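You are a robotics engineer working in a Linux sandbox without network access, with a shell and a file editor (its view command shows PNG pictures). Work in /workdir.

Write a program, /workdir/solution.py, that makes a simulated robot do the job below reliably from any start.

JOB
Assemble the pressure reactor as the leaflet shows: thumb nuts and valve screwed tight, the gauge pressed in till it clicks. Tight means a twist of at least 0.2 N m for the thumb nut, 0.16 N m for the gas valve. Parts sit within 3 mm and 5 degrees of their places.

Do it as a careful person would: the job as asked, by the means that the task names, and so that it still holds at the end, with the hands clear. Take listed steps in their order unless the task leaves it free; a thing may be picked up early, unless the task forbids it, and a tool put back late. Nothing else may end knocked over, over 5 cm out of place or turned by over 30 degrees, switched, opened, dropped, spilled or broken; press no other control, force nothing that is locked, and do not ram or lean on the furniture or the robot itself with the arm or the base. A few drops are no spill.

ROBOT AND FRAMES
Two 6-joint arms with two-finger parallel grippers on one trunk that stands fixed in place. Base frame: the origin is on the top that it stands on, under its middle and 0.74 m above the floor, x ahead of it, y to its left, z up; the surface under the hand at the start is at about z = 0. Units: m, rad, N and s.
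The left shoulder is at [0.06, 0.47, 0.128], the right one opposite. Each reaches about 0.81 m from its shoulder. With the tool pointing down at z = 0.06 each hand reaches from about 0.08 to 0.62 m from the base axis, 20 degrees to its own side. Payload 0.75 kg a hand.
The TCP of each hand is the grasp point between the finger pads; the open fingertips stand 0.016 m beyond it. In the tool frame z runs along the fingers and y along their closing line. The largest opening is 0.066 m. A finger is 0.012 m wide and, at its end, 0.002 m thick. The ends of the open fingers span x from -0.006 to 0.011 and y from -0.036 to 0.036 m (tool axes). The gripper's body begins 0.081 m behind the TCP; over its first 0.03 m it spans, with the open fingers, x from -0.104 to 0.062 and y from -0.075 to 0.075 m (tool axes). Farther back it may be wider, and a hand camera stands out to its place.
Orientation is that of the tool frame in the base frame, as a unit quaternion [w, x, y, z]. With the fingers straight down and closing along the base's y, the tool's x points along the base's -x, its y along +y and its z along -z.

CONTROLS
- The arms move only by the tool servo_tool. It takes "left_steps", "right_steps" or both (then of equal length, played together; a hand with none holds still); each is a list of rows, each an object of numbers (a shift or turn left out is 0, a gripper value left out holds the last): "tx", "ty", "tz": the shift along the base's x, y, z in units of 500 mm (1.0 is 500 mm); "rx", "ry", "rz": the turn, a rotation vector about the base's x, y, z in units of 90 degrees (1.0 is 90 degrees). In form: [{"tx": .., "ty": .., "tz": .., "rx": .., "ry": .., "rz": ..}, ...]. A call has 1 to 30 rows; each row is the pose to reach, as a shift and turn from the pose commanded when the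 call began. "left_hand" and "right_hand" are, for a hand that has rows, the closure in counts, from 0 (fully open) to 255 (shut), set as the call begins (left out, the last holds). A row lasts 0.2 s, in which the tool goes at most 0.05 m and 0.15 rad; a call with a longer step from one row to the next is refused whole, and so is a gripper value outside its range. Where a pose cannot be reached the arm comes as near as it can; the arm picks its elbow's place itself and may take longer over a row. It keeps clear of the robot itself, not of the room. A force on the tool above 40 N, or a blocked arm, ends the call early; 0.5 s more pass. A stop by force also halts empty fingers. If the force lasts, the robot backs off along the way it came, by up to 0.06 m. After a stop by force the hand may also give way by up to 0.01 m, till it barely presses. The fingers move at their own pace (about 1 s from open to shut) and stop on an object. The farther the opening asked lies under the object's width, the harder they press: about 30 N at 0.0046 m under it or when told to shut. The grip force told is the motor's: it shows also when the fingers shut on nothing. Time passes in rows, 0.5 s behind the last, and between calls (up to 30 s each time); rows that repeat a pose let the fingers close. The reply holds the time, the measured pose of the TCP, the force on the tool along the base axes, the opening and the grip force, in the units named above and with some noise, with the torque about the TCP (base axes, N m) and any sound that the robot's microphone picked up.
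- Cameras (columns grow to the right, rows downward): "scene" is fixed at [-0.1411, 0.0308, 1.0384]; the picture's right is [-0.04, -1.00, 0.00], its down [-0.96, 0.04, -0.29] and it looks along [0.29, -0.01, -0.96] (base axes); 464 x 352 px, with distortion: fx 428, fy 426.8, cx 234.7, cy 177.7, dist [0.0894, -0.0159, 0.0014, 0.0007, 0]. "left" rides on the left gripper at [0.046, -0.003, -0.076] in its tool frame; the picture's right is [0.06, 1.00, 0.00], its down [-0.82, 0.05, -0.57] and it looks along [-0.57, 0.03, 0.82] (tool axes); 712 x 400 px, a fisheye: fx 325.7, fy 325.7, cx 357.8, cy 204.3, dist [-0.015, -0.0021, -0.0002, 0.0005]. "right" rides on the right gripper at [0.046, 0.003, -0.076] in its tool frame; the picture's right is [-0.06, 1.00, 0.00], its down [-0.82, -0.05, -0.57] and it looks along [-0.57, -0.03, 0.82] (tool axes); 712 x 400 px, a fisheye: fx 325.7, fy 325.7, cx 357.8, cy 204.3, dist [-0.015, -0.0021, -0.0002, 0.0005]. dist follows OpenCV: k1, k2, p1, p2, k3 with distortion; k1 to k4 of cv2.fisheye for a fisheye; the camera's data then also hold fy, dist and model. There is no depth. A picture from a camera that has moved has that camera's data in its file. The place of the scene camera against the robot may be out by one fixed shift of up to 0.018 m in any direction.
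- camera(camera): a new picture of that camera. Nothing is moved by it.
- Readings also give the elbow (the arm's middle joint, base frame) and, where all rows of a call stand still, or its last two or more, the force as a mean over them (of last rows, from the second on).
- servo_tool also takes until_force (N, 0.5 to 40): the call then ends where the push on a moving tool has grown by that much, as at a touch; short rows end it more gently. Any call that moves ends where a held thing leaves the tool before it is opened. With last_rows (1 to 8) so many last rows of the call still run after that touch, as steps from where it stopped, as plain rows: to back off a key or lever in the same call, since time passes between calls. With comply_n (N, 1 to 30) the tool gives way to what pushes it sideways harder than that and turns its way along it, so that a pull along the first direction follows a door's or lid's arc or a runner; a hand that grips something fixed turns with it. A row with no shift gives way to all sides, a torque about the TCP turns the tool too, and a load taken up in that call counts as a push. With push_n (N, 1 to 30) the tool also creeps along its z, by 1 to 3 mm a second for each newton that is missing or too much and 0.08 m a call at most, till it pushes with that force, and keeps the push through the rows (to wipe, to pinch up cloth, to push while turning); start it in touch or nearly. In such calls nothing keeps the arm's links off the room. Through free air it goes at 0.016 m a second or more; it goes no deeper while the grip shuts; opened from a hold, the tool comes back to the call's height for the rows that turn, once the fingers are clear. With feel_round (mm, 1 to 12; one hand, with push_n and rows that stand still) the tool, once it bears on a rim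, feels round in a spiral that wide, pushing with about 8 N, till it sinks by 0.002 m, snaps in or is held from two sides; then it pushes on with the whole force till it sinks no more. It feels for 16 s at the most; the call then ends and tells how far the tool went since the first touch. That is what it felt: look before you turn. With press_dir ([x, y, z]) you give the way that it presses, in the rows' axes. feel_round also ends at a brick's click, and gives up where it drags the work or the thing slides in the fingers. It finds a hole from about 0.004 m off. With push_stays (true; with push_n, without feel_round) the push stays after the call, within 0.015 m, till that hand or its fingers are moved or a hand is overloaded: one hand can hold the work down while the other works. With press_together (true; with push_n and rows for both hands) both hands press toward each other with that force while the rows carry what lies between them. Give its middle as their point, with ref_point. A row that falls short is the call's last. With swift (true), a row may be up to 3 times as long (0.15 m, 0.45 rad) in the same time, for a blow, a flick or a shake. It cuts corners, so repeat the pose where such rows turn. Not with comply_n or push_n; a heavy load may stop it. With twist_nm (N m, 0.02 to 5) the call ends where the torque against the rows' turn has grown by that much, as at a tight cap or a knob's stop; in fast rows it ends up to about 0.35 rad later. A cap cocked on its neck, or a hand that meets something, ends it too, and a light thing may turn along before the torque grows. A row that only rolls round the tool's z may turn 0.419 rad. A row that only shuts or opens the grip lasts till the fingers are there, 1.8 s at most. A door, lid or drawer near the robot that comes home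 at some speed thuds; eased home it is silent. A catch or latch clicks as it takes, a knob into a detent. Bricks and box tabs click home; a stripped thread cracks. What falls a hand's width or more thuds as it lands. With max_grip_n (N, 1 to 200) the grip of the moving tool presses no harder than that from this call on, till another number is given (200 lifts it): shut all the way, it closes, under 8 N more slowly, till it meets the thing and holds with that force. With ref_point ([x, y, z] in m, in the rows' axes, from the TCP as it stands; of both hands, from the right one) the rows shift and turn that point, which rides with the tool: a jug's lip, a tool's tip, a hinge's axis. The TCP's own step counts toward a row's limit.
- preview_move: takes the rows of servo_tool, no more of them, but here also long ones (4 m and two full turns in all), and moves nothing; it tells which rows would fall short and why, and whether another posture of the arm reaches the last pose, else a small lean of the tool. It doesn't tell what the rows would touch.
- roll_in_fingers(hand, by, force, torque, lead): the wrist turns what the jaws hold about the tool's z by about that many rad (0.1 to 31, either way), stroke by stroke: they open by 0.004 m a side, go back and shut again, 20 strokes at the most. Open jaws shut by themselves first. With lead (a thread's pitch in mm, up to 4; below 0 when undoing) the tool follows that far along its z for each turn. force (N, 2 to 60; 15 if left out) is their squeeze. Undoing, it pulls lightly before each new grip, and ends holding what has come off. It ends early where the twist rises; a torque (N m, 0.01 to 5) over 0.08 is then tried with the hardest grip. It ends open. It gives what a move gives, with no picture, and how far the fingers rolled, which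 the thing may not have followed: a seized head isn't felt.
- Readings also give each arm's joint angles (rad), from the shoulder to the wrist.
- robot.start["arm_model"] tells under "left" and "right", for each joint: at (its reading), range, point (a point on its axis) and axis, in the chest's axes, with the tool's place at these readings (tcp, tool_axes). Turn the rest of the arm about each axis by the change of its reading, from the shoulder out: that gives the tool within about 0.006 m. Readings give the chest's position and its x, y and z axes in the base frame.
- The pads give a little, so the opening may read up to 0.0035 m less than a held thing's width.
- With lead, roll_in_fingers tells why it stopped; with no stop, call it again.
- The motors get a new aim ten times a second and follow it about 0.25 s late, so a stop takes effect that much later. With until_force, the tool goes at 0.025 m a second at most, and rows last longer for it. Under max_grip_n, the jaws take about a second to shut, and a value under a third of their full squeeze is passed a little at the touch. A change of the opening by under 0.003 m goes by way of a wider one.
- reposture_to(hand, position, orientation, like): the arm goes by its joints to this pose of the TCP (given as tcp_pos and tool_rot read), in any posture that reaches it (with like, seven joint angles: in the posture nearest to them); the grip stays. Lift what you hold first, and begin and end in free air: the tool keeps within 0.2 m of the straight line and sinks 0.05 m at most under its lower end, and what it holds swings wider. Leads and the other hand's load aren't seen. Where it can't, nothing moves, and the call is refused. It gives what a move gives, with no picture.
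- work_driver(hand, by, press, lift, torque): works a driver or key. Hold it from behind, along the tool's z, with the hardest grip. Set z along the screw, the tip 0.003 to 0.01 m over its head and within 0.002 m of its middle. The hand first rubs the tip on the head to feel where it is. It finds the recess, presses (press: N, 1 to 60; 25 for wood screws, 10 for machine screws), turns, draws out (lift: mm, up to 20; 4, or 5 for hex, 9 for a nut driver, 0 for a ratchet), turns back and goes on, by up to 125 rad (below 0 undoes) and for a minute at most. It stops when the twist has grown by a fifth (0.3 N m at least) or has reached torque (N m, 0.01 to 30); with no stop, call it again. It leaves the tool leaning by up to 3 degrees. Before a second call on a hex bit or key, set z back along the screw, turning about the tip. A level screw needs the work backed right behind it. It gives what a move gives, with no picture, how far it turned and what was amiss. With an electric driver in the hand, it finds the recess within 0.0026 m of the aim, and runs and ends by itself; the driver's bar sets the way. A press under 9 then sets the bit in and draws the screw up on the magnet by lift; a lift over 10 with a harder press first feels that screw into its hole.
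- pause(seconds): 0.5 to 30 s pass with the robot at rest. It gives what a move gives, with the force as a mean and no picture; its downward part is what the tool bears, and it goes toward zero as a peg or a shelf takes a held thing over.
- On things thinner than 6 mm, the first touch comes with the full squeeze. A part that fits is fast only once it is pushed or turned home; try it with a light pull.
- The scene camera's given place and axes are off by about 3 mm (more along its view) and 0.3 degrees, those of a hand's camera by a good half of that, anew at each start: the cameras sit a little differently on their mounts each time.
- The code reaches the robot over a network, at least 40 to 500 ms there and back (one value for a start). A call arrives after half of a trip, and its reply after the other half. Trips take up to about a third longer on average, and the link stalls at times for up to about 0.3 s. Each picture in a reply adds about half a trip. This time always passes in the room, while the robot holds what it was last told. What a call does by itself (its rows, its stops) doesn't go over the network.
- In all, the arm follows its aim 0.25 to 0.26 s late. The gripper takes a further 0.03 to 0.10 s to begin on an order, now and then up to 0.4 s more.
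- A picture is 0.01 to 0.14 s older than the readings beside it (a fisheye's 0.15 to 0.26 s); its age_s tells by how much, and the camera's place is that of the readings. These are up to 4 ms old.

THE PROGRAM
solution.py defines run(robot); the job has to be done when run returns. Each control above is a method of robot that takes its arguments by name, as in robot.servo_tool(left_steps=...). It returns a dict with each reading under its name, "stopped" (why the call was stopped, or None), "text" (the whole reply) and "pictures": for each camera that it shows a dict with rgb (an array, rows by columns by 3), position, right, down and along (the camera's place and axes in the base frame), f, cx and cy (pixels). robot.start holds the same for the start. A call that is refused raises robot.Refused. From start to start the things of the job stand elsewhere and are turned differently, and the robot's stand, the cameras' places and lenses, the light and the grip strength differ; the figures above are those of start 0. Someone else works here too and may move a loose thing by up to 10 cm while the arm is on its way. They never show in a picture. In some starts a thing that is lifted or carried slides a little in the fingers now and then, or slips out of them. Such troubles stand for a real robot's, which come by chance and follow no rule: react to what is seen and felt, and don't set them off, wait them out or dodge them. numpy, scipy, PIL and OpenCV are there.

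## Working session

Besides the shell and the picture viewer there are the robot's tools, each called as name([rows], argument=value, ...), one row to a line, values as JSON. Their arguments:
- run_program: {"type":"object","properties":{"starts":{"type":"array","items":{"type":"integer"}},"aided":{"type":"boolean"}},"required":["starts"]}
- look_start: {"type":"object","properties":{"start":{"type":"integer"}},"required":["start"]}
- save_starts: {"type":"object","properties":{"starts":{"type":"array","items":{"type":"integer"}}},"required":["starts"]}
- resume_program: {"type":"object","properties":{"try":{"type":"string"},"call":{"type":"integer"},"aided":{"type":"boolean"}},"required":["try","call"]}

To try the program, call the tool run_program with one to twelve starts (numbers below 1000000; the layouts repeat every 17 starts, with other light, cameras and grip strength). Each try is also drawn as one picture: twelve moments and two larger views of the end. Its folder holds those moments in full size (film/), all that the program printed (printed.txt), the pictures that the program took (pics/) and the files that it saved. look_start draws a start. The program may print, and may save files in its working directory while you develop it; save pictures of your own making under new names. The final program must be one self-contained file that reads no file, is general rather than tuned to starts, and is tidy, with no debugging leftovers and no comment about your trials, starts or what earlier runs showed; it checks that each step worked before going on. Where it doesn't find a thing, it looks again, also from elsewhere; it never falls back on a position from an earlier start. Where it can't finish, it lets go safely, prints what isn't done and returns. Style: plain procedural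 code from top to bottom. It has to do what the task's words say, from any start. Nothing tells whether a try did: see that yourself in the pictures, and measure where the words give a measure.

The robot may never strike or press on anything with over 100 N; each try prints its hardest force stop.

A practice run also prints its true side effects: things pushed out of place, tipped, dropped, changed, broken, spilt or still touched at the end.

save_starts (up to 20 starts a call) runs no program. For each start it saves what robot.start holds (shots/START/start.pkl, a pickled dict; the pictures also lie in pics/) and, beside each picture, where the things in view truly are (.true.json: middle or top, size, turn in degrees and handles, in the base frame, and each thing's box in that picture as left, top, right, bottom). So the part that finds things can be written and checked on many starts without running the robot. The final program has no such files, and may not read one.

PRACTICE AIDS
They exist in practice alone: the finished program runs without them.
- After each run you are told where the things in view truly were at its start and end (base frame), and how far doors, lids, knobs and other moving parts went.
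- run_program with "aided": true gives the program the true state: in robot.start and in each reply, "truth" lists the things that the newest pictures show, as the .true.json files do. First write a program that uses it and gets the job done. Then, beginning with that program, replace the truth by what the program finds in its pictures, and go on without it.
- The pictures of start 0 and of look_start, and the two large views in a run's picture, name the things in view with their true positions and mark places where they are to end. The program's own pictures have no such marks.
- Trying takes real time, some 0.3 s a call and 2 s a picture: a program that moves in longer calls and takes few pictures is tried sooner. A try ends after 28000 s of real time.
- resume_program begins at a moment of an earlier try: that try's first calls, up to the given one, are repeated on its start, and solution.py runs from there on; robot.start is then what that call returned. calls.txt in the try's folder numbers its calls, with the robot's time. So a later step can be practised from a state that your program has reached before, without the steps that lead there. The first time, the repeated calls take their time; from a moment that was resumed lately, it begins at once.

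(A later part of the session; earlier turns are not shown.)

run_program(starts=[132,133,134,135,136,137,138,139,140,141,142,143], aided=true)

```text
start 132: the program ran to its end; ended at 1454 s after 887 calls; force stops 0; side effects: none; picture: runs/038_start132/film.png
truly, at the start (base frame, m): white liner middle [0.507, 0.189, 0.046], turned -171.0 degrees; liner lid middle [0.3, 0.355, 0.008], turned 93.0 degrees; red gasket middle [0.253, 0.158, 0.029], turned -95.0 degrees; reactor head middle [0.363, 0.148, 0.041], turned -95.0 degrees; thumb nut middle [0.197, 0.013, 0.016], turned -50.0 degrees; thumb nut middle [0.315, 0.033, 0.016], turned -130.0 degrees; thumb nut middle [0.363, 0.037, 0.016], turned -49.0 degrees; thumb nut middle [0.412, -0.041, 0.016], turned 45.0 degrees; gas valve middle [0.176, -0.169, 0.042], turned 87.0 degrees; pressure gauge middle [0.443, -0.138, 0.038], turned -154.0 degrees; parts board middle [0.318, 0.152, 0.016], turned -95.0 degrees; parts board middle [0.171, -0.238, 0.012], turned -114.0 degrees; leaflet middle [0.584, -0.14, 0.133], turned -90.0 degrees
truly, at the end (base frame, m): reactor head middle [0.334, -0.06, 0.139], turned -90.0 degrees; thumb nut middle [0.306, -0.089, 0.142], turned -92.0 degrees; thumb nut middle [0.306, -0.031, 0.142], turned -145.0 degrees; thumb nut middle [0.364, -0.089, 0.142], turned -65.0 degrees; thumb nut middle [0.364, -0.031, 0.142], turned 21.0 degrees; gas valve middle [0.335, -0.068, 0.18], turned -83.0 degrees; pressure gauge middle [0.334, -0.06, 0.236], turned -89.0 degrees; parts board middle [0.171, -0.238, 0.012], turned -114.0 degrees; yellow sample tube middle [0.307, -0.565, 0.101], turned -90.0 degrees; parts board middle [0.318, 0.152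, 0.016], turned -95.0 degrees; green sample tube middle [0.359, -0.565, 0.101], turned -90.0 degrees; red sample tube middle [0.411, -0.565, 0.101], turned -90.0 degrees; tube holder middle [0.385, -0.565, 0.026], turned -90.0 degrees; blue sample tube middle [0.463, -0.565, 0.101], turned -90.0 degrees

start 133: the program ran to its end; ended at 2220 s after 1268 calls; force stops 0; side effects: none; picture: runs/038_start133/film.png
truly, at the start (base frame, m): white liner middle [0.218, 0.326, 0.046], turned -33.0 degrees; liner lid middle [0.392, 0.235, 0.008], turned 104.0 degrees; red gasket middle [0.125, 0.186, 0.029], turned -105.0 degrees; reactor head middle [0.231, 0.158, 0.041], turned -105.0 degrees; thumb nut middle [0.25, -0.235, 0.028], turned 24.0 degrees; thumb nut middle [0.197, -0.369, 0.016], turned 137.0 degrees; thumb nut middle [0.142, -0.162, 0.016], turned 142.0 degrees; thumb nut middle [0.356, -0.143, 0.016], turned -176.0 degrees; gas valve middle [0.145, 0.031, 0.03], turned -74.0 degrees; pressure gauge middle [0.019, -0.338, 0.031], turned 152.0 degrees; leaflet middle [0.484, -0.14, 0.133], turned -90.0 degrees; parts board middle [0.188, 0.169, 0.016], turned -105.0 degrees; parts board middle [0.209, -0.265, 0.012], turned -91.0 degrees
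truly, at the end (base frame, m): reactor head middle [0.235, -0.059, 0.139], turned 0.0 degrees; thumb nut middle [0.264, -0.031, 0.142], turned 6.0 degrees; thumb nut middle [0.206, -0.031, 0.142], turned 147.0 degrees; thumb nut middle [0.264, -0.089, 0.142], turned 87.0 degrees; thumb nut middle [0.206, -0.089, 0.142], turned -178.0 degrees; gas valve middle [0.236, -0.067, 0.18], turned -84.0 degrees; pressure gauge middle [0.019, -0.338, 0.031], turned 152.0 degrees; parts board middle [0.209, -0.265, 0.012], turned -91.0 degrees; parts board middle [0.188, 0.169, 0.016], turned -105.0 degrees; yellow sample tube middle [0.207, -0.565, 0.101], turned -90.0 degrees; green sample tube middle [0.259, -0.565, 0.101], turned -90.0 degrees; red sample tube middle [0.311, -0.565, 0.101], turned -90.0 degrees; blue sample tube middle [0.363, -0.565, 0.101], turned -90.0 degrees; tube holder middle [0.285, -0.565, 0.026], turned -90.0 degrees; leaflet middle [0.484, -0.14, 0.133], turned -90.0 degrees

start 134: the program ran to its end; ended at 1616 s after 918 calls; force stops 0; side effects: none; picture: runs/038_start134/film.png
truly, at the start (base frame, m): white liner middle [0.51, 0.324, 0.046], turned 79.0 degrees; liner lid middle [0.504, 0.217, 0.008], turned 148.0 degrees; red gasket middle [0.224, 0.189, 0.029], turned -98.0 degrees; reactor head middle [0.333, 0.175, 0.041], turned -97.0 degrees; thumb nut middle [0.338, -0.303, 0.016], turned -111.0 degrees; thumb nut middle [0.385, -0.124, 0.016], turned -164.0 degrees; thumb nut middle [0.154, -0.038, 0.013], turned 17.0 degrees; thumb nut middle [0.387, -0.262, 0.028], turned -155.0 degrees; gas valve middle [0.17, -0.278, 0.03], turned -141.0 degrees; pressure gauge middle [0.274, 0.082,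 0.011], turned -96.0 degrees; parts board middle [0.289, 0.18, 0.016], turned -98.0 degrees; parts board middle [0.315, -0.21, 0.012], turned -90.0 degrees; leaflet middle [0.555, -0.147, 0.133], turned -89.0 degrees; yellow sample tube middle [0.307, -0.515, 0.101], turned -90.0 degrees; green sample tube middle [0.359, -0.515, 0.101], turned -90.0 degrees; red sample tube middle [0.411, -0.515, 0.101], turned -90.0 degrees
truly, at the end (base frame, m): reactor head middle [0.334, -0.01, 0.139], turned 0.0 degrees; thumb nut middle [0.364, 0.019, 0.142], turned -54.0 degrees; thumb nut middle [0.306, -0.039, 0.142], turned -172.0 degrees; thumb nut middle [0.306, 0.019, 0.142], turned -107.0 degrees; thumb nut middle [0.364, -0.039, 0.142], turned -156.0 degrees; gas valve middle [0.341, -0.005, 0.18], turned 39.0 degrees; pressure gauge middle [0.334, -0.01, 0.236], turned -91.0 degrees; yellow sample tube middle [0.307, -0.515, 0.101], turned -90.0 degrees; parts board middle [0.289, 0.181, 0.016], turned -98.0 degrees; parts board middle [0.315, -0.21, 0.012], turned -90.0 degrees; green sample tube middle [0.359, -0.515, 0.101], turned -90.0 degrees; red sample tube middle [0.411, -0.515, 0.101], turned -90.0 degrees; tube holder middle [0.385, -0.515, 0.026], turned -90.0 degrees; leaflet middle [0.555, -0.147, 0.133], turned -89.0 degrees

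start 135: the program ran to its end; ended at 1505 s after 871 calls; force stops 0; side effects: none; picture: runs/038_start135/film.png
truly, at the start (base frame, m): white liner middle [0.312, 0.312, 0.046], turned -107.0 degrees; liner lid middle [0.033, 0.333, 0.008], turned -86.0 degrees; red gasket middle [0.058, 0.189, 0.029], turned -86.0 degrees; reactor head middle [0.168, 0.197, 0.041], turned -86.0 degrees; thumb nut middle [0.157, 0.081, 0.016], turned 94.0 degrees; thumb nut middle [0.196, -0.239, 0.028], turned 65.0 degrees; thumb nut middle [0.058, -0.202, 0.016], turned 23.0 degrees; thumb nut middle [0.041, -0.078, 0.016], turned 175.0 degrees; gas valve middle [0.096, -0.053, 0.03], turned -13.0 degrees; pressure gauge middle [0.039, -0.243, 0.011], turned -117.0 degrees; leaflet middle [0.484, -0.09, 0.133], turned -90.0 degrees; parts board middle [0.241, -0.238, 0.012], turned -120.0 degrees; parts board middle [0.123, 0.194, 0.016], turned -86.0 degrees
truly, at the end (base frame, m): reactor head middle [0.234, -0.01, 0.139], turned -91.0 degrees; thumb nut middle [0.206, -0.039, 0.142], turned 50.0 degrees; thumb nut middle [0.264, 0.019, 0.142], turned 56.0 degrees; thumb nut middle [0.206, 0.019, 0.142], turned -7.0 degrees; thumb nut middle [0.264, -0.039, 0.142], turned 114.0 degrees; gas valve middle [0.234, -0.018, 0.18], turned -89.0 degrees; pressure gauge middle [0.234, -0.01, 0.236], turned -90.0 degrees; yellow sample tube middle [0.207, -0.515, 0.101], turned -90.0 degrees; green sample tube middle [0.259, -0.513, 0.101], turned -90.0 degrees; parts board middle [0.241, -0.238, 0.012], turned -120.0 degrees; parts board middle [0.123, 0.194, 0.016], turned -86.0 degrees; red sample tube middle [0.311, -0.515, 0.101], turned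 -90.0 degrees; blue sample tube middle [0.363, -0.515, 0.101], turned -90.0 degrees; tube holder middle [0.285, -0.515, 0.026], turned -90.0 degrees; leaflet middle [0.484, -0.09, 0.133], turned -90.0 degrees

start 136: the program ran to its end; ended at 1592 s after 926 calls; force stops 0; side effects: none; picture: runs/038_start136/film.png
truly, at the start (base frame, m): white liner middle [0.181, 0.331, 0.046], turned 105.0 degrees; liner lid middle [0.477, 0.231, 0.008], turned 62.0 degrees; red gasket middle [0.142, 0.156, 0.029], turned -86.0 degrees; reactor head middle [0.252, 0.164, 0.041], turned -86.0 degrees; thumb nut middle [0.086, -0.203, 0.016], turned -143.0 degrees; thumb nut middle [0.208, -0.339, 0.016], turned -116.0 degrees; thumb nut middle [0.147, 0.04, 0.016], turned 89.0 degrees; thumb nut middle [0.268, 0.029, 0.016], turned 34.0 degrees; gas valve middle [0.119, -0.143, 0.03], turned 107.0 degrees; pressure gauge middle [0.177, -0.368, 0.019], turned -23.0 degrees; parts board middle [0.207, 0.16, 0.016], turned -86.0 degrees; leaflet middle [0.475, -0.202, 0.133], turned -88.0 degrees; parts board middle [0.215, -0.26, 0.012], turned -90.0 degrees
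truly, at the end (base frame, m): reactor head middle [0.235, -0.059, 0.139], turned -1.0 degrees; thumb nut middle [0.264, -0.031, 0.142], turned 165.0 degrees; thumb nut middle [0.206, -0.031, 0.142], turned -117.0 degrees; thumb nut middle [0.206, -0.089, 0.142], turned 48.0 degrees; thumb nut middle [0.264, -0.089, 0.142], turned 63.0 degrees; gas valve middle [0.237, -0.067, 0.18], turned -76.0 degrees; pressure gauge middle [0.179, -0.37, 0.011], turned 4.0 degrees; parts board middle [0.215, -0.26, 0.012], turned -90.0 degrees; yellow sample tube middle [0.207, -0.565, 0.101], turned -90.0 degrees; parts board middle [0.207, 0.161, 0.016], turned -86.0 degrees; green sample tube middle [0.259, -0.565, 0.101], turned -90.0 degrees; red sample tube middle [0.311, -0.565, 0.101], turned -90.0 degrees; blue sample tube middle [0.363, -0.565, 0.101], turned -90.0 degrees; leaflet middle [0.475, -0.202, 0.133], turned -88.0 degrees; tube holder middle [0.285, -0.565, 0.026], turned -90.0 degrees

start 137: the program ran to its end; ended at 1805 s after 918 calls; force stops 0; side effects: none; picture: runs/038_start137/film.png
truly, at the start (base frame, m): white liner middle [0.364, 0.25, 0.046], turned 63.0 degrees; liner lid middle [0.244, 0.348, 0.008], turned 44.0 degrees; red gasket middle [0.109, 0.204, 0.029], turned -83.0 degrees; reactor head middle [0.219, 0.216, 0.041], turned -83.0 degrees; thumb nut middle [0.373, -0.093, 0.016], turned -71.0 degrees; thumb nut middle [0.076, -0.29, 0.016], turned 150.0 degrees; thumb nut middle [0.255, -0.22, 0.028], turned 149.0 degrees; thumb nut middle [0.136, 0.022, 0.016], turned -170.0 degrees; gas valve middle [0.331, -0.211, 0.03], turned 162.0 degrees; pressure gauge middle [0.193, -0.283, 0.038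], turned -22.0 degrees; leaflet middle [0.505, -0.022, 0.133], turned -91.0 degrees; parts board middle [0.174, 0.211, 0.016], turned -83.0 degrees; parts board middle [0.18, -0.202, 0.012], turned -66.0 degrees; yellow sample tube middle [0.257, -0.515, 0.101], turned -90.0 degrees; green sample tube middle [0.309, -0.515, 0.101], turned -90.0 degrees
truly, at the end (base frame, m): reactor head middle [0.284, -0.009, 0.139], turned 0.0 degrees; thumb nut middle [0.314, 0.019, 0.142], turned -141.0 degrees; thumb nut middle [0.256, 0.019, 0.142], turned 137.0 degrees; thumb nut middle [0.314, -0.039, 0.142], turned 119.0 degrees; thumb nut middle [0.256, -0.039, 0.142], turned 165.0 degrees; gas valve middle [0.286, -0.017, 0.18], turned -77.0 degrees; pressure gauge middle [0.169, -0.319, 0.011], turned -34.0 degrees; parts board middle [0.18, -0.202, 0.012], turned -66.0 degrees; yellow sample tube middle [0.257, -0.515, 0.101], turned -90.0 degrees; green sample tube middle [0.309, -0.515, 0.101], turned -90.0 degrees; parts board middle [0.174, 0.211, 0.016], turned -83.0 degrees; tube holder middle [0.335, -0.515, 0.026], turned -90.0 degrees; red sample tube middle [0.361, -0.515, 0.101], turned -90.0 degrees; blue sample tube middle [0.413, -0.515, 0.101], turned -90.0 degrees

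start 138: the program ran to its end; ended at 1009 s after 576 calls; force stops 0; side effects: none; picture: runs/038_start138/film.png
truly, at the start (base frame, m): white liner middle [0.395, 0.383, 0.046], turned 78.0 degrees; liner lid middle [0.259, 0.453, 0.008], turned -63.0 degrees; red gasket middle [0.137, 0.251, 0.029], turned -76.0 degrees; reactor head middle [0.244, 0.278, 0.041], turned -76.0 degrees; thumb nut middle [0.389, 0.154, 0.016], turned 154.0 degrees; thumb nut middle [0.186, 0.046, 0.016], turned -145.0 degrees; thumb nut middle [0.336, 0.009, 0.016], turned -149.0 degrees; thumb nut middle [0.09, -0.012, 0.016], turned -80.0 degrees; gas valve middle [0.332, -0.201, 0.042], turned 20.0 degrees; pressure gauge middle [0.25, 0.012, 0.038], turned -17.0 degrees; green sample tube middle [0.309, -0.415, 0.101], turned -90.0 degrees; yellow sample tube middle [0.257, -0.415, 0.101], turned -90.0 degrees; red sample tube middle [0.361, -0.415, 0.101], turned -90.0 degrees; blue sample tube middle [0.413, -0.415, 0.101], turned -90.0 degrees; tube holder middle [0.335, -0.415, 0.026], turned -90.0 degrees; parts board middle [0.2, 0.267, 0.016], turned -76.0 degrees
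truly, at the end (base frame, m): reactor head middle [0.285, 0.09, 0.139], turned -91.0 degrees; thumb nut middle [0.314, 0.119, 0.15], turned 95.0 degrees; thumb nut middle [0.314, 0.061, 0.15], turned 171.0 degrees; thumb nut middle [0.256, 0.119, 0.15], turned -135.0 degrees; thumb nut middle [0.256, 0.061, 0.15], turned -22.0 degrees; gas valve middle [0.288, 0.097, 0.18], turned 69.0 degrees; pressure gauge middle [0.285, 0.09, 0.236], turned -89.0 degrees; yellow sample tube middle [0.257, -0.415, 0.101], turned -90.0 degrees; green sample tube middle [0.309, -0.415, 0.101], turned -90.0 degrees; parts board middle [0.2, 0.267, 0.016], turned -76.0 degrees; red sample tube middle [0.361, -0.415, 0.101], turned -90.0 degrees; blue sample tube middle [0.413, -0.415, 0.101], turned -90.0 degrees; tube holder middle [0.335, -0.415, 0.026], turned -90.0 degrees; parts board middle [0.286, -0.149, 0.012], turned -86.0 degrees

start 139: the program ran to its end; ended at 1560 s after 728 calls; force stops 0; side effects: none; picture: runs/038_start139/film.png
truly, at the start (base frame, m): white liner middle [0.225, 0.3, 0.046], turned -64.0 degrees; liner lid middle [0.454, 0.258, 0.008], turned -37.0 degrees; red gasket middle [0.25, 0.14, 0.029], turned -90.0 degrees; reactor head middle [0.36, 0.14, 0.041], turned -90.0 degrees; thumb nut middle [0.22, 0.043, 0.016], turned 39.0 degrees; thumb nut middle [0.29, -0.361, 0.028], turned 62.0 degrees; thumb nut middle [0.141, -0.126, 0.016], turned 29.0 degrees; thumb nut middle [0.455, -0.332, 0.016], turned -164.0 degrees; gas valve middle [0.125, -0.211, 0.02], turned 146.0 degrees; pressure gauge middle [0.385, -0.247, 0.038], turned 22.0 degrees; parts board middle [0.315, 0.14, 0.016], turned -90.0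 degrees; parts board middle [0.249, -0.28, 0.012], turned -114.0 degrees; leaflet middle [0.584, -0.14, 0.133], turned -90.0 degrees
truly, at the end (base frame, m): reactor head middle [0.334, -0.06, 0.139], turned -90.0 degrees; thumb nut middle [0.306, -0.031, 0.15], turned -145.0 degrees; thumb nut middle [0.364, -0.031, 0.15], turned 149.0 degrees; thumb nut middle [0.306, -0.089, 0.15], turned 126.0 degrees; thumb nut middle [0.364, -0.089, 0.15], turned -129.0 degrees; gas valve middle [0.341, -0.063, 0.18], turned -22.0 degrees; pressure gauge middle [0.334, -0.06, 0.236], turned -92.0 degrees; parts board middle [0.249, -0.28, 0.012], turned -114.0 degrees; yellow sample tube middle [0.307, -0.565, 0.101], turned -90.0 degrees; parts board middle [0.315, 0.14, 0.016], turned -90.0 degrees; green sample tube middle [0.359, -0.565, 0.101], turned -90.0 degrees; red sample tube middle [0.411, -0.565, 0.101], turned -90.0 degrees; blue sample tube middle [0.463, -0.565, 0.101], turned -90.0 degrees; tube holder middle [0.385, -0.565, 0.026], turned -90.0 degrees

start 140: the program ran to its end; ended at 1709 s after 817 calls; force stops 0; side effects: pr gauge is still touched; picture: runs/038_start140/film.png
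truly, at the start (base frame, m): white liner middle [0.379, 0.097, 0.046], turned -11.0 degrees; liner lid middle [0.057, 0.295, 0.008], turned 80.0 degrees; red gasket middle [0.165, 0.272, 0.029], turned -84.0 degrees; reactor head middle [0.275, 0.284, 0.041], turned -84.0 degrees; thumb nut middle [0.187, -0.017, 0.016], turned -78.0 degrees; thumb nut middle [0.1, -0.01, 0.016], turned 83.0 degrees; thumb nut middle [0.344, -0.221, 0.016], turned -156.0 degrees; thumb nut middle [0.2, -0.084, 0.028], turned -131.0 degrees; gas valve middle [0.36, 0.028, 0.03], turned -113.0 degrees; pressure gauge middle [0.159, 0.083, 0.038], turned -10.0 degrees; parts board middle [0.265, -0.11, 0.012], turned -90.0 degrees; leaflet middle [0.522, 0.004, 0.133], turned -90.0 degrees; parts board middle [0.23, 0.279, 0.016], turned -84.0 degrees; red sample tube middle [0.361, -0.415, 0.101], turned -90.0 degrees; green sample tube middle [0.309, -0.415, 0.101], turned -90.0 degrees; blue sample tube middle [0.413, -0.415, 0.101], turned -90.0 degrees
truly, at the end (base frame, m): reactor head middle [0.284, 0.09, 0.139], turned -90.0 degrees; thumb nut middle [0.256, 0.119, 0.15], turned -95.0 degrees; thumb nut middle [0.256, 0.061, 0.15], turned -24.0 degrees; thumb nut middle [0.314, 0.061, 0.15], turned -95.0 degrees; gas valve middle [0.288, 0.084, 0.18], turned -58.0 degrees; pressure gauge middle [0.179, 0.303, 0.232], turned 150.0 degrees; yellow sample tube middle [0.257, -0.415, 0.101], turned -90.0 degrees; green sample tube middle [0.309, -0.415, 0.101], turned -90.0 degrees; parts board middle [0.229, 0.28, 0.016], turned -85.0 degrees; blue sample tube middle [0.413, -0.415, 0.101], turned -90.0 degrees; tube holder middle [0.335, -0.415, 0.026], turned -90.0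 degrees; parts board middle [0.265, -0.11, 0.012], turned -90.0 degrees

start 141: the program ran to its end; ended at 1443 s after 709 calls; force stops 0; side effects: none; picture: runs/038_start141/film.png
truly, at the start (base frame, m): white liner middle [0.464, 0.234, 0.046], turned 25.0 degrees; liner lid middle [0.132, 0.091, 0.008], turned 98.0 degrees; red gasket middle [0.226, 0.169, 0.029], turned -85.0 degrees; reactor head middle [0.336, 0.178, 0.041], turned -85.0 degrees; thumb nut middle [0.297, -0.293, 0.016], turned -8.0 degrees; thumb nut middle [0.249, -0.118, 0.016], turned 41.0 degrees; thumb nut middle [0.142, 0.055, 0.016], turned -165.0 degrees; thumb nut middle [0.109, -0.254, 0.016], turned 8.0 degrees; gas valve middle [0.358, -0.05, 0.03], turned 160.0 degrees; pressure gauge middle [0.252, -0.187, 0.05], turned -137.0 degrees; parts board middle [0.291, 0.174, 0.016], turned -85.0 degrees; parts board middle [0.265, -0.21, 0.012], turned -90.0 degrees; leaflet middle [0.534, -0.09, 0.133], turned -90.0 degrees
truly, at the end (base frame, m): reactor head middle [0.286, -0.009, 0.139], turned -180.0 degrees; thumb nut middle [0.256, -0.039, 0.15], turned 33.0 degrees; thumb nut middle [0.314, -0.039, 0.15], turned 38.0 degrees; thumb nut middle [0.256, 0.019, 0.15], turned -19.0 degrees; thumb nut middle [0.314, 0.019, 0.15], turned -83.0 degrees; gas valve middle [0.289, -0.017, 0.18], turned -66.0 degrees; pressure gauge middle [0.286, -0.009, 0.236], turned -94.0 degrees; yellow sample tube middle [0.257, -0.515, 0.101], turned -90.0 degrees; parts board middle [0.265, -0.21, 0.012], turned -90.0 degrees; green sample tube middle [0.309, -0.515, 0.101], turned -90.0 degrees; parts board middle [0.291, 0.175, 0.016], turned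 -85.0 degrees; red sample tube middle [0.361, -0.515, 0.101], turned -90.0 degrees; blue sample tube middle [0.413, -0.515, 0.101], turned -90.0 degrees; tube holder middle [0.335, -0.515, 0.026], turned -90.0 degrees

start 142: the program ran to its end; ended at 1320 s after 640 calls; force stops 0; side effects: none; picture: runs/038_start142/film.png
truly, at the start (base frame, m): white liner middle [0.413, 0.19, 0.046], turned -85.0 degrees; liner lid middle [0.093, -0.063, 0.008], turned -161.0 degrees; red gasket middle [0.149, 0.139, 0.029], turned -88.0 degrees; reactor head middle [0.259, 0.142, 0.041], turned -88.0 degrees; thumb nut middle [0.354, -0.014, 0.016], turned 145.0 degrees; thumb nut middle [0.06, -0.314, 0.016], turned -107.0 degrees; thumb nut middle [0.181, -0.138, 0.016], turned 18.0 degrees; thumb nut middle [0.147, -0.235, 0.028], turned -97.0 degrees; gas valve middle [0.129, -0.016, 0.03], turned 110.0 degrees; pressure gauge middle [0.065, -0.209, 0.038], turned -131.0 degrees; leaflet middle [0.484, -0.14, 0.133], turned -90.0 degrees; parts board middle [0.214, 0.141, 0.016], turned -88.0 degrees; parts board middle [0.227, -0.214, 0.012], turned -86.0 degrees
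truly, at the end (base frame, m): reactor head middle [0.235, -0.06, 0.139], turned -1.0 degrees; thumb nut middle [0.206, -0.031, 0.15], turned 159.0 degrees; thumb nut middle [0.06, -0.314, 0.016], turned -107.0 degrees; thumb nut middle [0.206, -0.089, 0.15], turned 118.0 degrees; thumb nut middle [0.264, -0.031, 0.15], turned -104.0 degrees; gas valve middle [0.236, -0.068, 0.18], turned -80.0 degrees; pressure gauge middle [0.235, -0.06, 0.236], turned -90.0 degrees; parts board middle [0.227, -0.214, 0.012], turned -86.0 degrees; yellow sample tube middle [0.207, -0.565, 0.101], turned -90.0 degrees; parts board middle [0.214, 0.141, 0.016], turned -88.0 degrees; green sample tube middle [0.259, -0.565, 0.101], turned -90.0 degrees; red sample tube middle [0.311, -0.565, 0.101], turned -90.0 degrees; blue sample tube middle [0.363, -0.565, 0.101], turned -90.0 degrees; tube holder middle [0.285, -0.565, 0.026], turned -90.0 degrees; leaflet middle [0.484, -0.14, 0.133], turned -90.0 degrees

start 143: the program ran to its end; ended at 1566 s after 787 calls; force stops 0; side effects: none; picture: runs/038_start143/film.png
truly, at the start (base frame, m): white liner middle [0.326, 0.352, 0.046], turned 154.0 degrees; liner lid middle [0.315, 0.257, 0.008], turned -111.0 degrees; red gasket middle [0.18, 0.099, 0.029], turned -78.0 degrees; reactor head middle [0.288, 0.122, 0.041], turned -78.0 degrees; thumb nut middle [0.4, -0.292, 0.016], turned 157.0 degrees; thumb nut middle [0.118, -0.194, 0.016], turned 57.0 degrees; thumb nut middle [0.402, -0.112, 0.016], turned 118.0 degrees; thumb nut middle [0.162, -0.04, 0.016], turned 73.0 degrees; gas valve middle [0.336, -0.392, 0.03], turned -155.0 degrees; pressure gauge middle [0.106, -0.255, 0.038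], turned -53.0 degrees; parts board middle [0.244, 0.113, 0.016], turned -78.0 degrees; parts board middle [0.265, -0.26, 0.012], turned -90.0 degrees; leaflet middle [0.534, -0.14, 0.133], turned -90.0 degrees; green sample tube middle [0.309, -0.565, 0.101], turned -90.0 degrees; yellow sample tube middle [0.257, -0.565, 0.101], turned -90.0 degrees; red sample tube middle [0.361, -0.565, 0.101], turned -90.0 degrees
truly, at the end (base frame, m): reactor head middle [0.285, -0.06, 0.139], turned 179.0 degrees; thumb nut middle [0.256, -0.089, 0.15], turned -107.0 degrees; thumb nut middle [0.256, -0.031, 0.15], turned 8.0 degrees; thumb nut middle [0.314, -0.031, 0.15], turned 78.0 degrees; thumb nut middle [0.314, -0.089, 0.15], turned 56.0 degrees; gas valve middle [0.288, -0.067, 0.18], turned -67.0 degrees; pressure gauge middle [0.285, -0.06, 0.236], turned -87.0 degrees; parts board middle [0.265, -0.26, 0.012], turned -90.0 degrees; yellow sample tube middle [0.257, -0.565, 0.101], turned -90.0 degrees; parts board middle [0.244, 0.113, 0.016], turned -78.0 degrees; green sample tube middle [0.309, -0.565, 0.101], turned -90.0 degrees; red sample tube middle [0.361, -0.565, 0.101], turned -90.0 degrees; blue sample tube middle [0.413, -0.565, 0.101], turned -90.0 degrees; tube holder middle [0.335, -0.565, 0.026], turned -90.0 degrees; leaflet middle [0.537, -0.139, 0.133], turned -90.0 degrees
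```

```bash
cd /workdir; for s in 132 133 134 135 136 137; do echo == $s; grep -h "SETBACK\|STEP\|Trace\|Error\|TEXT\|DRAG\|SABOTAGE\|PRINT" runs/038_start$s/log.txt | cut -c1-170 | grep -v "STEP.*True" | head -40; done
```

```text
== 132
879 t1438 c192 TEXT servo_tool ['heard: snap']
887 t1454 c194 PRINT The reactor is assembled.
== 133
949 t1704 c180 TEXT servo_tool ['stopped in row 1 (right hand): the held thing left the tool; the commanded pose is now the measured one']
949 t1705 c180 SETBACK in send a part slipped out of the fingers
952 t1709 c180 PRINT Setback: a part slipped out of the fingers.
1218 t2128 c202 TEXT servo_tool ["right hand out of reach, approached as far as the arm can: row 18 (row 18: the arm would meet the robot's body; short by 0.012 m and 0.1
1220 t2134 c202 TEXT servo_tool ["right hand out of reach, approached as far as the arm can: row 3 (row 3: the arm would meet the robot's body; short by 0.007 m and 0.07 
1220 t2135 c202 SETBACK in travel the right arm was held up on its way
1220 t2135 c202 PRINT Setback: the right arm was held up on its way.
1223 t2139 c203 TEXT servo_tool ["right hand out of reach, approached as far as the arm can: row 3 (row 3: the arm would meet the robot's body; short by 0.007 m and 0.052
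1225 t2142 c203 TEXT servo_tool ["right hand out of reach, approached as far as the arm can: row 3 (row 3: the arm would meet the robot's body; short by 0.007 m and 0.052
1225 t2143 c203 SETBACK in travel the right arm was held up on its way
1225 t2143 c203 PRINT Setback: the right arm was held up on its way.
1228 t2148 c205 TEXT servo_tool ["right hand out of reach, approached as far as the arm can: row 3 (row 3: the arm would meet the robot's body; short by 0.008 m and 0.052
1230 t2150 c205 TEXT servo_tool ["right hand out of reach, approached as far as the arm can: row 3 (row 3: the arm would meet the robot's body; short by 0.008 m and 0.052
1230 t2152 c205 SETBACK in travel the right arm was held up on its way
1230 t2152 c205 PRINT Setback: the right arm was held up on its way.
1233 t2156 c206 TEXT servo_tool ["right hand out of reach, approached as far as the arm can: row 3 (row 3: the arm would meet the robot's body; short by 0.008 m and 0.052
1235 t2158 c206 TEXT servo_tool ["right hand out of reach, approached as far as the arm can: row 3 (row 3: the arm would meet the robot's body; short by 0.008 m and 0.052
1235 t2160 c206 SETBACK in travel the right arm was held up on its way
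1235 t2160 c206 PRINT Setback: the right arm was held up on its way.
1238 t2164 c207 TEXT servo_tool ["right hand out of reach, approached as far as the arm can: row 3 (row 3: the arm would meet the robot's body; short by 0.008 m and 0.052
1240 t2167 c208 TEXT servo_tool ["right hand out of reach, approached as far as the arm can: row 3 (row 3: the arm would meet the robot's body; short by 0.008 m and 0.052
1240 t2168 c208 SETBACK in travel the right arm was held up on its way
1240 t2168 c208 PRINT Setback: the right arm was held up on its way.
1243 t2172 c209 TEXT servo_tool ["right hand out of reach, approached as far as the arm can: row 3 (row 3: the arm would meet the robot's body; short by 0.007 m and 0.052
1245 t2175 c209 TEXT servo_tool ["right hand out of reach, approached as far as the arm can: row 3 (row 3: the arm would meet the robot's body; short by 0.008 m and 0.052
1245 t2176 c209 SETBACK in travel the right arm was held up on its way
1245 t2176 c209 PRINT Setback: the right arm was held up on its way.
1248 t2181 c210 TEXT servo_tool ["right hand out of reach, approached as far as the arm can: row 3 (row 3: the arm would meet the robot's body; short by 0.008 m and 0.052
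1250 t2183 c210 TEXT servo_tool ["right hand out of reach, approached as far as the arm can: row 3 (row 3: the arm would meet the robot's body; short by 0.007 m and 0.052
1250 t2185 c210 SETBACK in travel the right arm was held up on its way
1250 t2185 c210 PRINT Setback: the right arm was held up on its way.
1253 t2189 c212 TEXT servo_tool ["right hand out of reach, approached as far as the arm can: row 3 (row 3: the arm would meet the robot's body; short by 0.008 m and 0.052
1255 t2192 c212 TEXT servo_tool ["right hand out of reach, approached as far as the arm can: row 3 (row 3: the arm would meet the robot's body; short by 0.008 m and 0.052
1255 t2193 c212 SETBACK in travel the right arm was held up on its way
1255 t2193 c212 PRINT Setback: the right arm was held up on its way.
1258 t2197 c213 TEXT servo_tool ["right hand out of reach, approached as far as the arm can: row 3 (row 3: the arm would meet the robot's body; short by 0.008 m and 0.052
1260 t2200 c213 TEXT servo_tool ["right hand out of reach, approached as far as the arm can: row 3 (row 3: the arm would meet the robot's body; short by 0.008 m and 0.052
1260 t2201 c213 SETBACK in travel the right arm was held up on its way
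1260 t2201 c213 PRINT Setback: the right arm was held up on its way.
1263 t2205 c215 TEXT servo_tool ["right hand out of reach, approached as far as the arm can: row 3 (row 3: the arm would meet the robot's body; short by 0.008 m and 0.052
== 134
326 t603 c151 SETBACK in pick the nut isn't where it was
326 t603 c151 PRINT Setback: the nut isn't where it was.
911 t1598 c216 TEXT servo_tool ['heard: snap']
918 t1616 c217 PRINT The reactor is assembled.
== 135
863 t1489 c192 TEXT servo_tool ['heard: snap']
871 t1505 c193 PRINT The reactor is assembled.
== 136
195 t354 c121 SETBACK in put_on the gasket doesn't sit right
195 t354 c121 PRINT Setback: the gasket doesn't sit right.
876 t1517 c206 TEXT servo_tool ["right hand out of reach, approached as far as the arm can: row 16 (row 16: the arm would meet the robot's body; short by 0.011 m and 0.07
878 t1522 c207 TEXT servo_tool ["right hand out of reach, approached as far as the arm can: row 3 (row 3: the arm would meet the robot's body; short by 0.019 m and 0.122 
878 t1524 c207 SETBACK in travel the right arm was held up on its way
878 t1524 c207 PRINT Setback: the right arm was held up on its way.
881 t1527 c208 TEXT servo_tool ["right hand out of reach, approached as far as the arm can: row 3 (row 3: the arm would meet the robot's body; short by 0.019 m and 0.122 
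883 t1529 c208 TEXT servo_tool ["right hand out of reach, approached as far as the arm can: row 3 (row 3: the arm would meet the robot's body; short by 0.02 m and 0.122 r
883 t1531 c208 SETBACK in travel the right arm was held up on its way
883 t1531 c208 PRINT Setback: the right arm was held up on its way.
886 t1534 c209 TEXT servo_tool ["right hand out of reach, approached as far as the arm can: row 3 (row 3: the arm would meet the robot's body; short by 0.02 m and 0.122 r
888 t1536 c209 TEXT servo_tool ["right hand out of reach, approached as far as the arm can: row 3 (row 3: the arm would meet the robot's body; short by 0.021 m and 0.122 
888 t1538 c209 SETBACK in travel the right arm was held up on its way
888 t1538 c209 PRINT Setback: the right arm was held up on its way.
891 t1541 c210 TEXT servo_tool ["right hand out of reach, approached as far as the arm can: row 3 (row 3: the arm would meet the robot's body; short by 0.019 m and 0.122 
893 t1543 c210 TEXT servo_tool ["right hand out of reach, approached as far as the arm can: row 3 (row 3: the arm would meet the robot's body; short by 0.02 m and 0.122 r
893 t1544 c210 SETBACK in travel the right arm was held up on its way
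893 t1544 c210 PRINT Setback: the right arm was held up on its way.
896 t1548 c211 TEXT servo_tool ["right hand out of reach, approached as far as the arm can: row 3 (row 3: the arm would meet the robot's body; short by 0.02 m and 0.122 r
898 t1550 c211 TEXT servo_tool ["right hand out of reach, approached as far as the arm can: row 3 (row 3: the arm would meet the robot's body; short by 0.021 m and 0.122 
898 t1552 c211 SETBACK in travel the right arm was held up on its way
898 t1552 c211 PRINT Setback: the right arm was held up on its way.
901 t1555 c212 TEXT servo_tool ["right hand out of reach, approached as far as the arm can: row 3 (row 3: the arm would meet the robot's body; short by 0.021 m and 0.122 
903 t1557 c212 TEXT servo_tool ["right hand out of reach, approached as far as the arm can: row 3 (row 3: the arm would meet the robot's body; short by 0.021 m and 0.122 
903 t1559 c212 SETBACK in travel the right arm was held up on its way
903 t1559 c212 PRINT Setback: the right arm was held up on its way.
906 t1562 c213 TEXT servo_tool ["right hand out of reach, approached as far as the arm can: row 3 (row 3: the arm would meet the robot's body; short by 0.02 m and 0.122 r
908 t1564 c213 TEXT servo_tool ["right hand out of reach, approached as far as the arm can: row 3 (row 3: the arm would meet the robot's body; short by 0.02 m and 0.122 r
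908 t1566 c213 SETBACK in travel the right arm was held up on its way
908 t1566 c213 PRINT Setback: the right arm was held up on its way.
911 t1570 c215 TEXT servo_tool ["right hand out of reach, approached as far as the arm can: row 3 (row 3: the arm would meet the robot's body; short by 0.019 m and 0.122 
913 t1572 c215 TEXT servo_tool ["right hand out of reach, approached as far as the arm can: row 3 (row 3: the arm would meet the robot's body; short by 0.02 m and 0.122 r
913 t1573 c215 SETBACK in travel the right arm was held up on its way
913 t1573 c215 PRINT Setback: the right arm was held up on its way.
916 t1577 c216 TEXT servo_tool ["right hand out of reach, approached as far as the arm can: row 3 (row 3: the arm would meet the robot's body; short by 0.019 m and 0.122 
918 t1579 c216 TEXT servo_tool ["right hand out of reach, approached as far as the arm can: row 3 (row 3: the arm would meet the robot's body; short by 0.021 m and 0.122 
918 t1580 c216 SETBACK in travel the right arm was held up on its way
918 t1580 c216 PRINT Setback: the right arm was held up on its way.
921 t1584 c217 TEXT servo_tool ["right hand out of reach, approached as far as the arm can: row 3 (row 3: the arm would meet the robot's body; short by 0.021 m and 0.122 
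923 t1586 c217 TEXT servo_tool ["right hand out of reach, approached as far as the arm can: row 3 (row 3: the arm would meet the robot's body; short by 0.019 m and 0.122 
== 137
132 t292 c104 SETBACK in measure the lid slipped out
132 t292 c104 PRINT Setback: the lid slipped out.
857 t1692 c186 SETBACK in pick the gauge slipped out
857 t1692 c186 PRINT Setback: the gauge slipped out.
870 t1726 c197 TEXT servo_tool ["right hand out of reach, approached as far as the arm can: row 15 (row 15: the arm would meet the robot's body; short by 0.003 m and 0.10
870 t1731 c197 SETBACK in travel reposture_to was refused: it found no way there; nothing moved
870 t1731 c197 PRINT Setback: reposture_to was refused: it found no way there; nothing moved.
872 t1738 c201 SETBACK in travel reposture_to was refused: it found no way there; nothing moved
872 t1738 c201 PRINT Setback: reposture_to was refused: it found no way there; nothing moved.
873 t1740 c205 SETBACK in travel reposture_to was refused: it found no way there; nothing moved
873 t1740 c205 PRINT Setback: reposture_to was refused: it found no way there; nothing moved.
874 t1746 c208 SETBACK in travel reposture_to was refused: it found no way there; nothing moved
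874 t1746 c208 PRINT Setback: reposture_to was refused: it found no way there; nothing moved.
875 t1751 c210 SETBACK in travel reposture_to was refused: it found no way there; nothing moved
875 t1751 c210 PRINT Setback: reposture_to was refused: it found no way there; nothing moved.
876 t1756 c213 SETBACK in travel reposture_to was refused: it found no way there; nothing moved
876 t1756 c213 PRINT Setback: reposture_to was refused: it found no way there; nothing moved.
877 t1761 c217 SETBACK in travel reposture_to was refused: it found no way there; nothing moved
877 t1761 c217 PRINT Setback: reposture_to was refused: it found no way there; nothing moved.
878 t1767 c222 SETBACK in travel reposture_to was refused: it found no way there; nothing moved
878 t1767 c222 PRINT Setback: reposture_to was refused: it found no way there; nothing moved.
879 t1774 c227 SETBACK in travel reposture_to was refused: it found no way there; nothing moved
879 t1774 c227 PRINT Setback: reposture_to was refused: it found no way there; nothing moved.
879 t1774 c227 STEP put_on ('gauge',) False
880 t1781 c227 SETBACK in travel reposture_to was refused: it found no way there; nothing moved
880 t1781 c227 SETBACK in travel reposture_to was refused: it found no way there; nothing moved
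880 t1781 c227 PRINT Setback: reposture_to was refused: it found no way there; nothing moved.
881 t1784 c227 SETBACK in travel reposture_to was refused: it found no way there; nothing moved
881 t1784 c227 SETBACK in travel reposture_to was refused: it found no way there; nothing moved
881 t1784 c227 PRINT Setback: reposture_to was refused: it found no way there; nothing moved.
882 t1786 c227 SETBACK in travel reposture_to was refused: it found no way there; nothing moved
882 t1786 c227 SETBACK in travel reposture_to was refused: it found no way there; nothing moved
882 t1786 c227 PRINT Setback: reposture_to was refused: it found no way there; nothing moved.
883 t1789 c227 SETBACK in travel reposture_to was refused: it found no way there; nothing moved
883 t1789 c227 SETBACK in travel reposture_to was refused: it found no way there; nothing moved
883 t1789 c227 PRINT Setback: reposture_to was refused: it found no way there; nothing moved.
884 t1791 c227 SETBACK in travel reposture_to was refused: it found no way there; nothing moved
884 t1791 c227 SETBACK in travel reposture_to was refused: it found no way there; nothing moved
884 t1791 c227 PRINT Setback: reposture_to was refused: it found no way there; nothing moved.
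885 t1794 c227 SETBACK in travel reposture_to was refused: it found no way there; nothing moved
```

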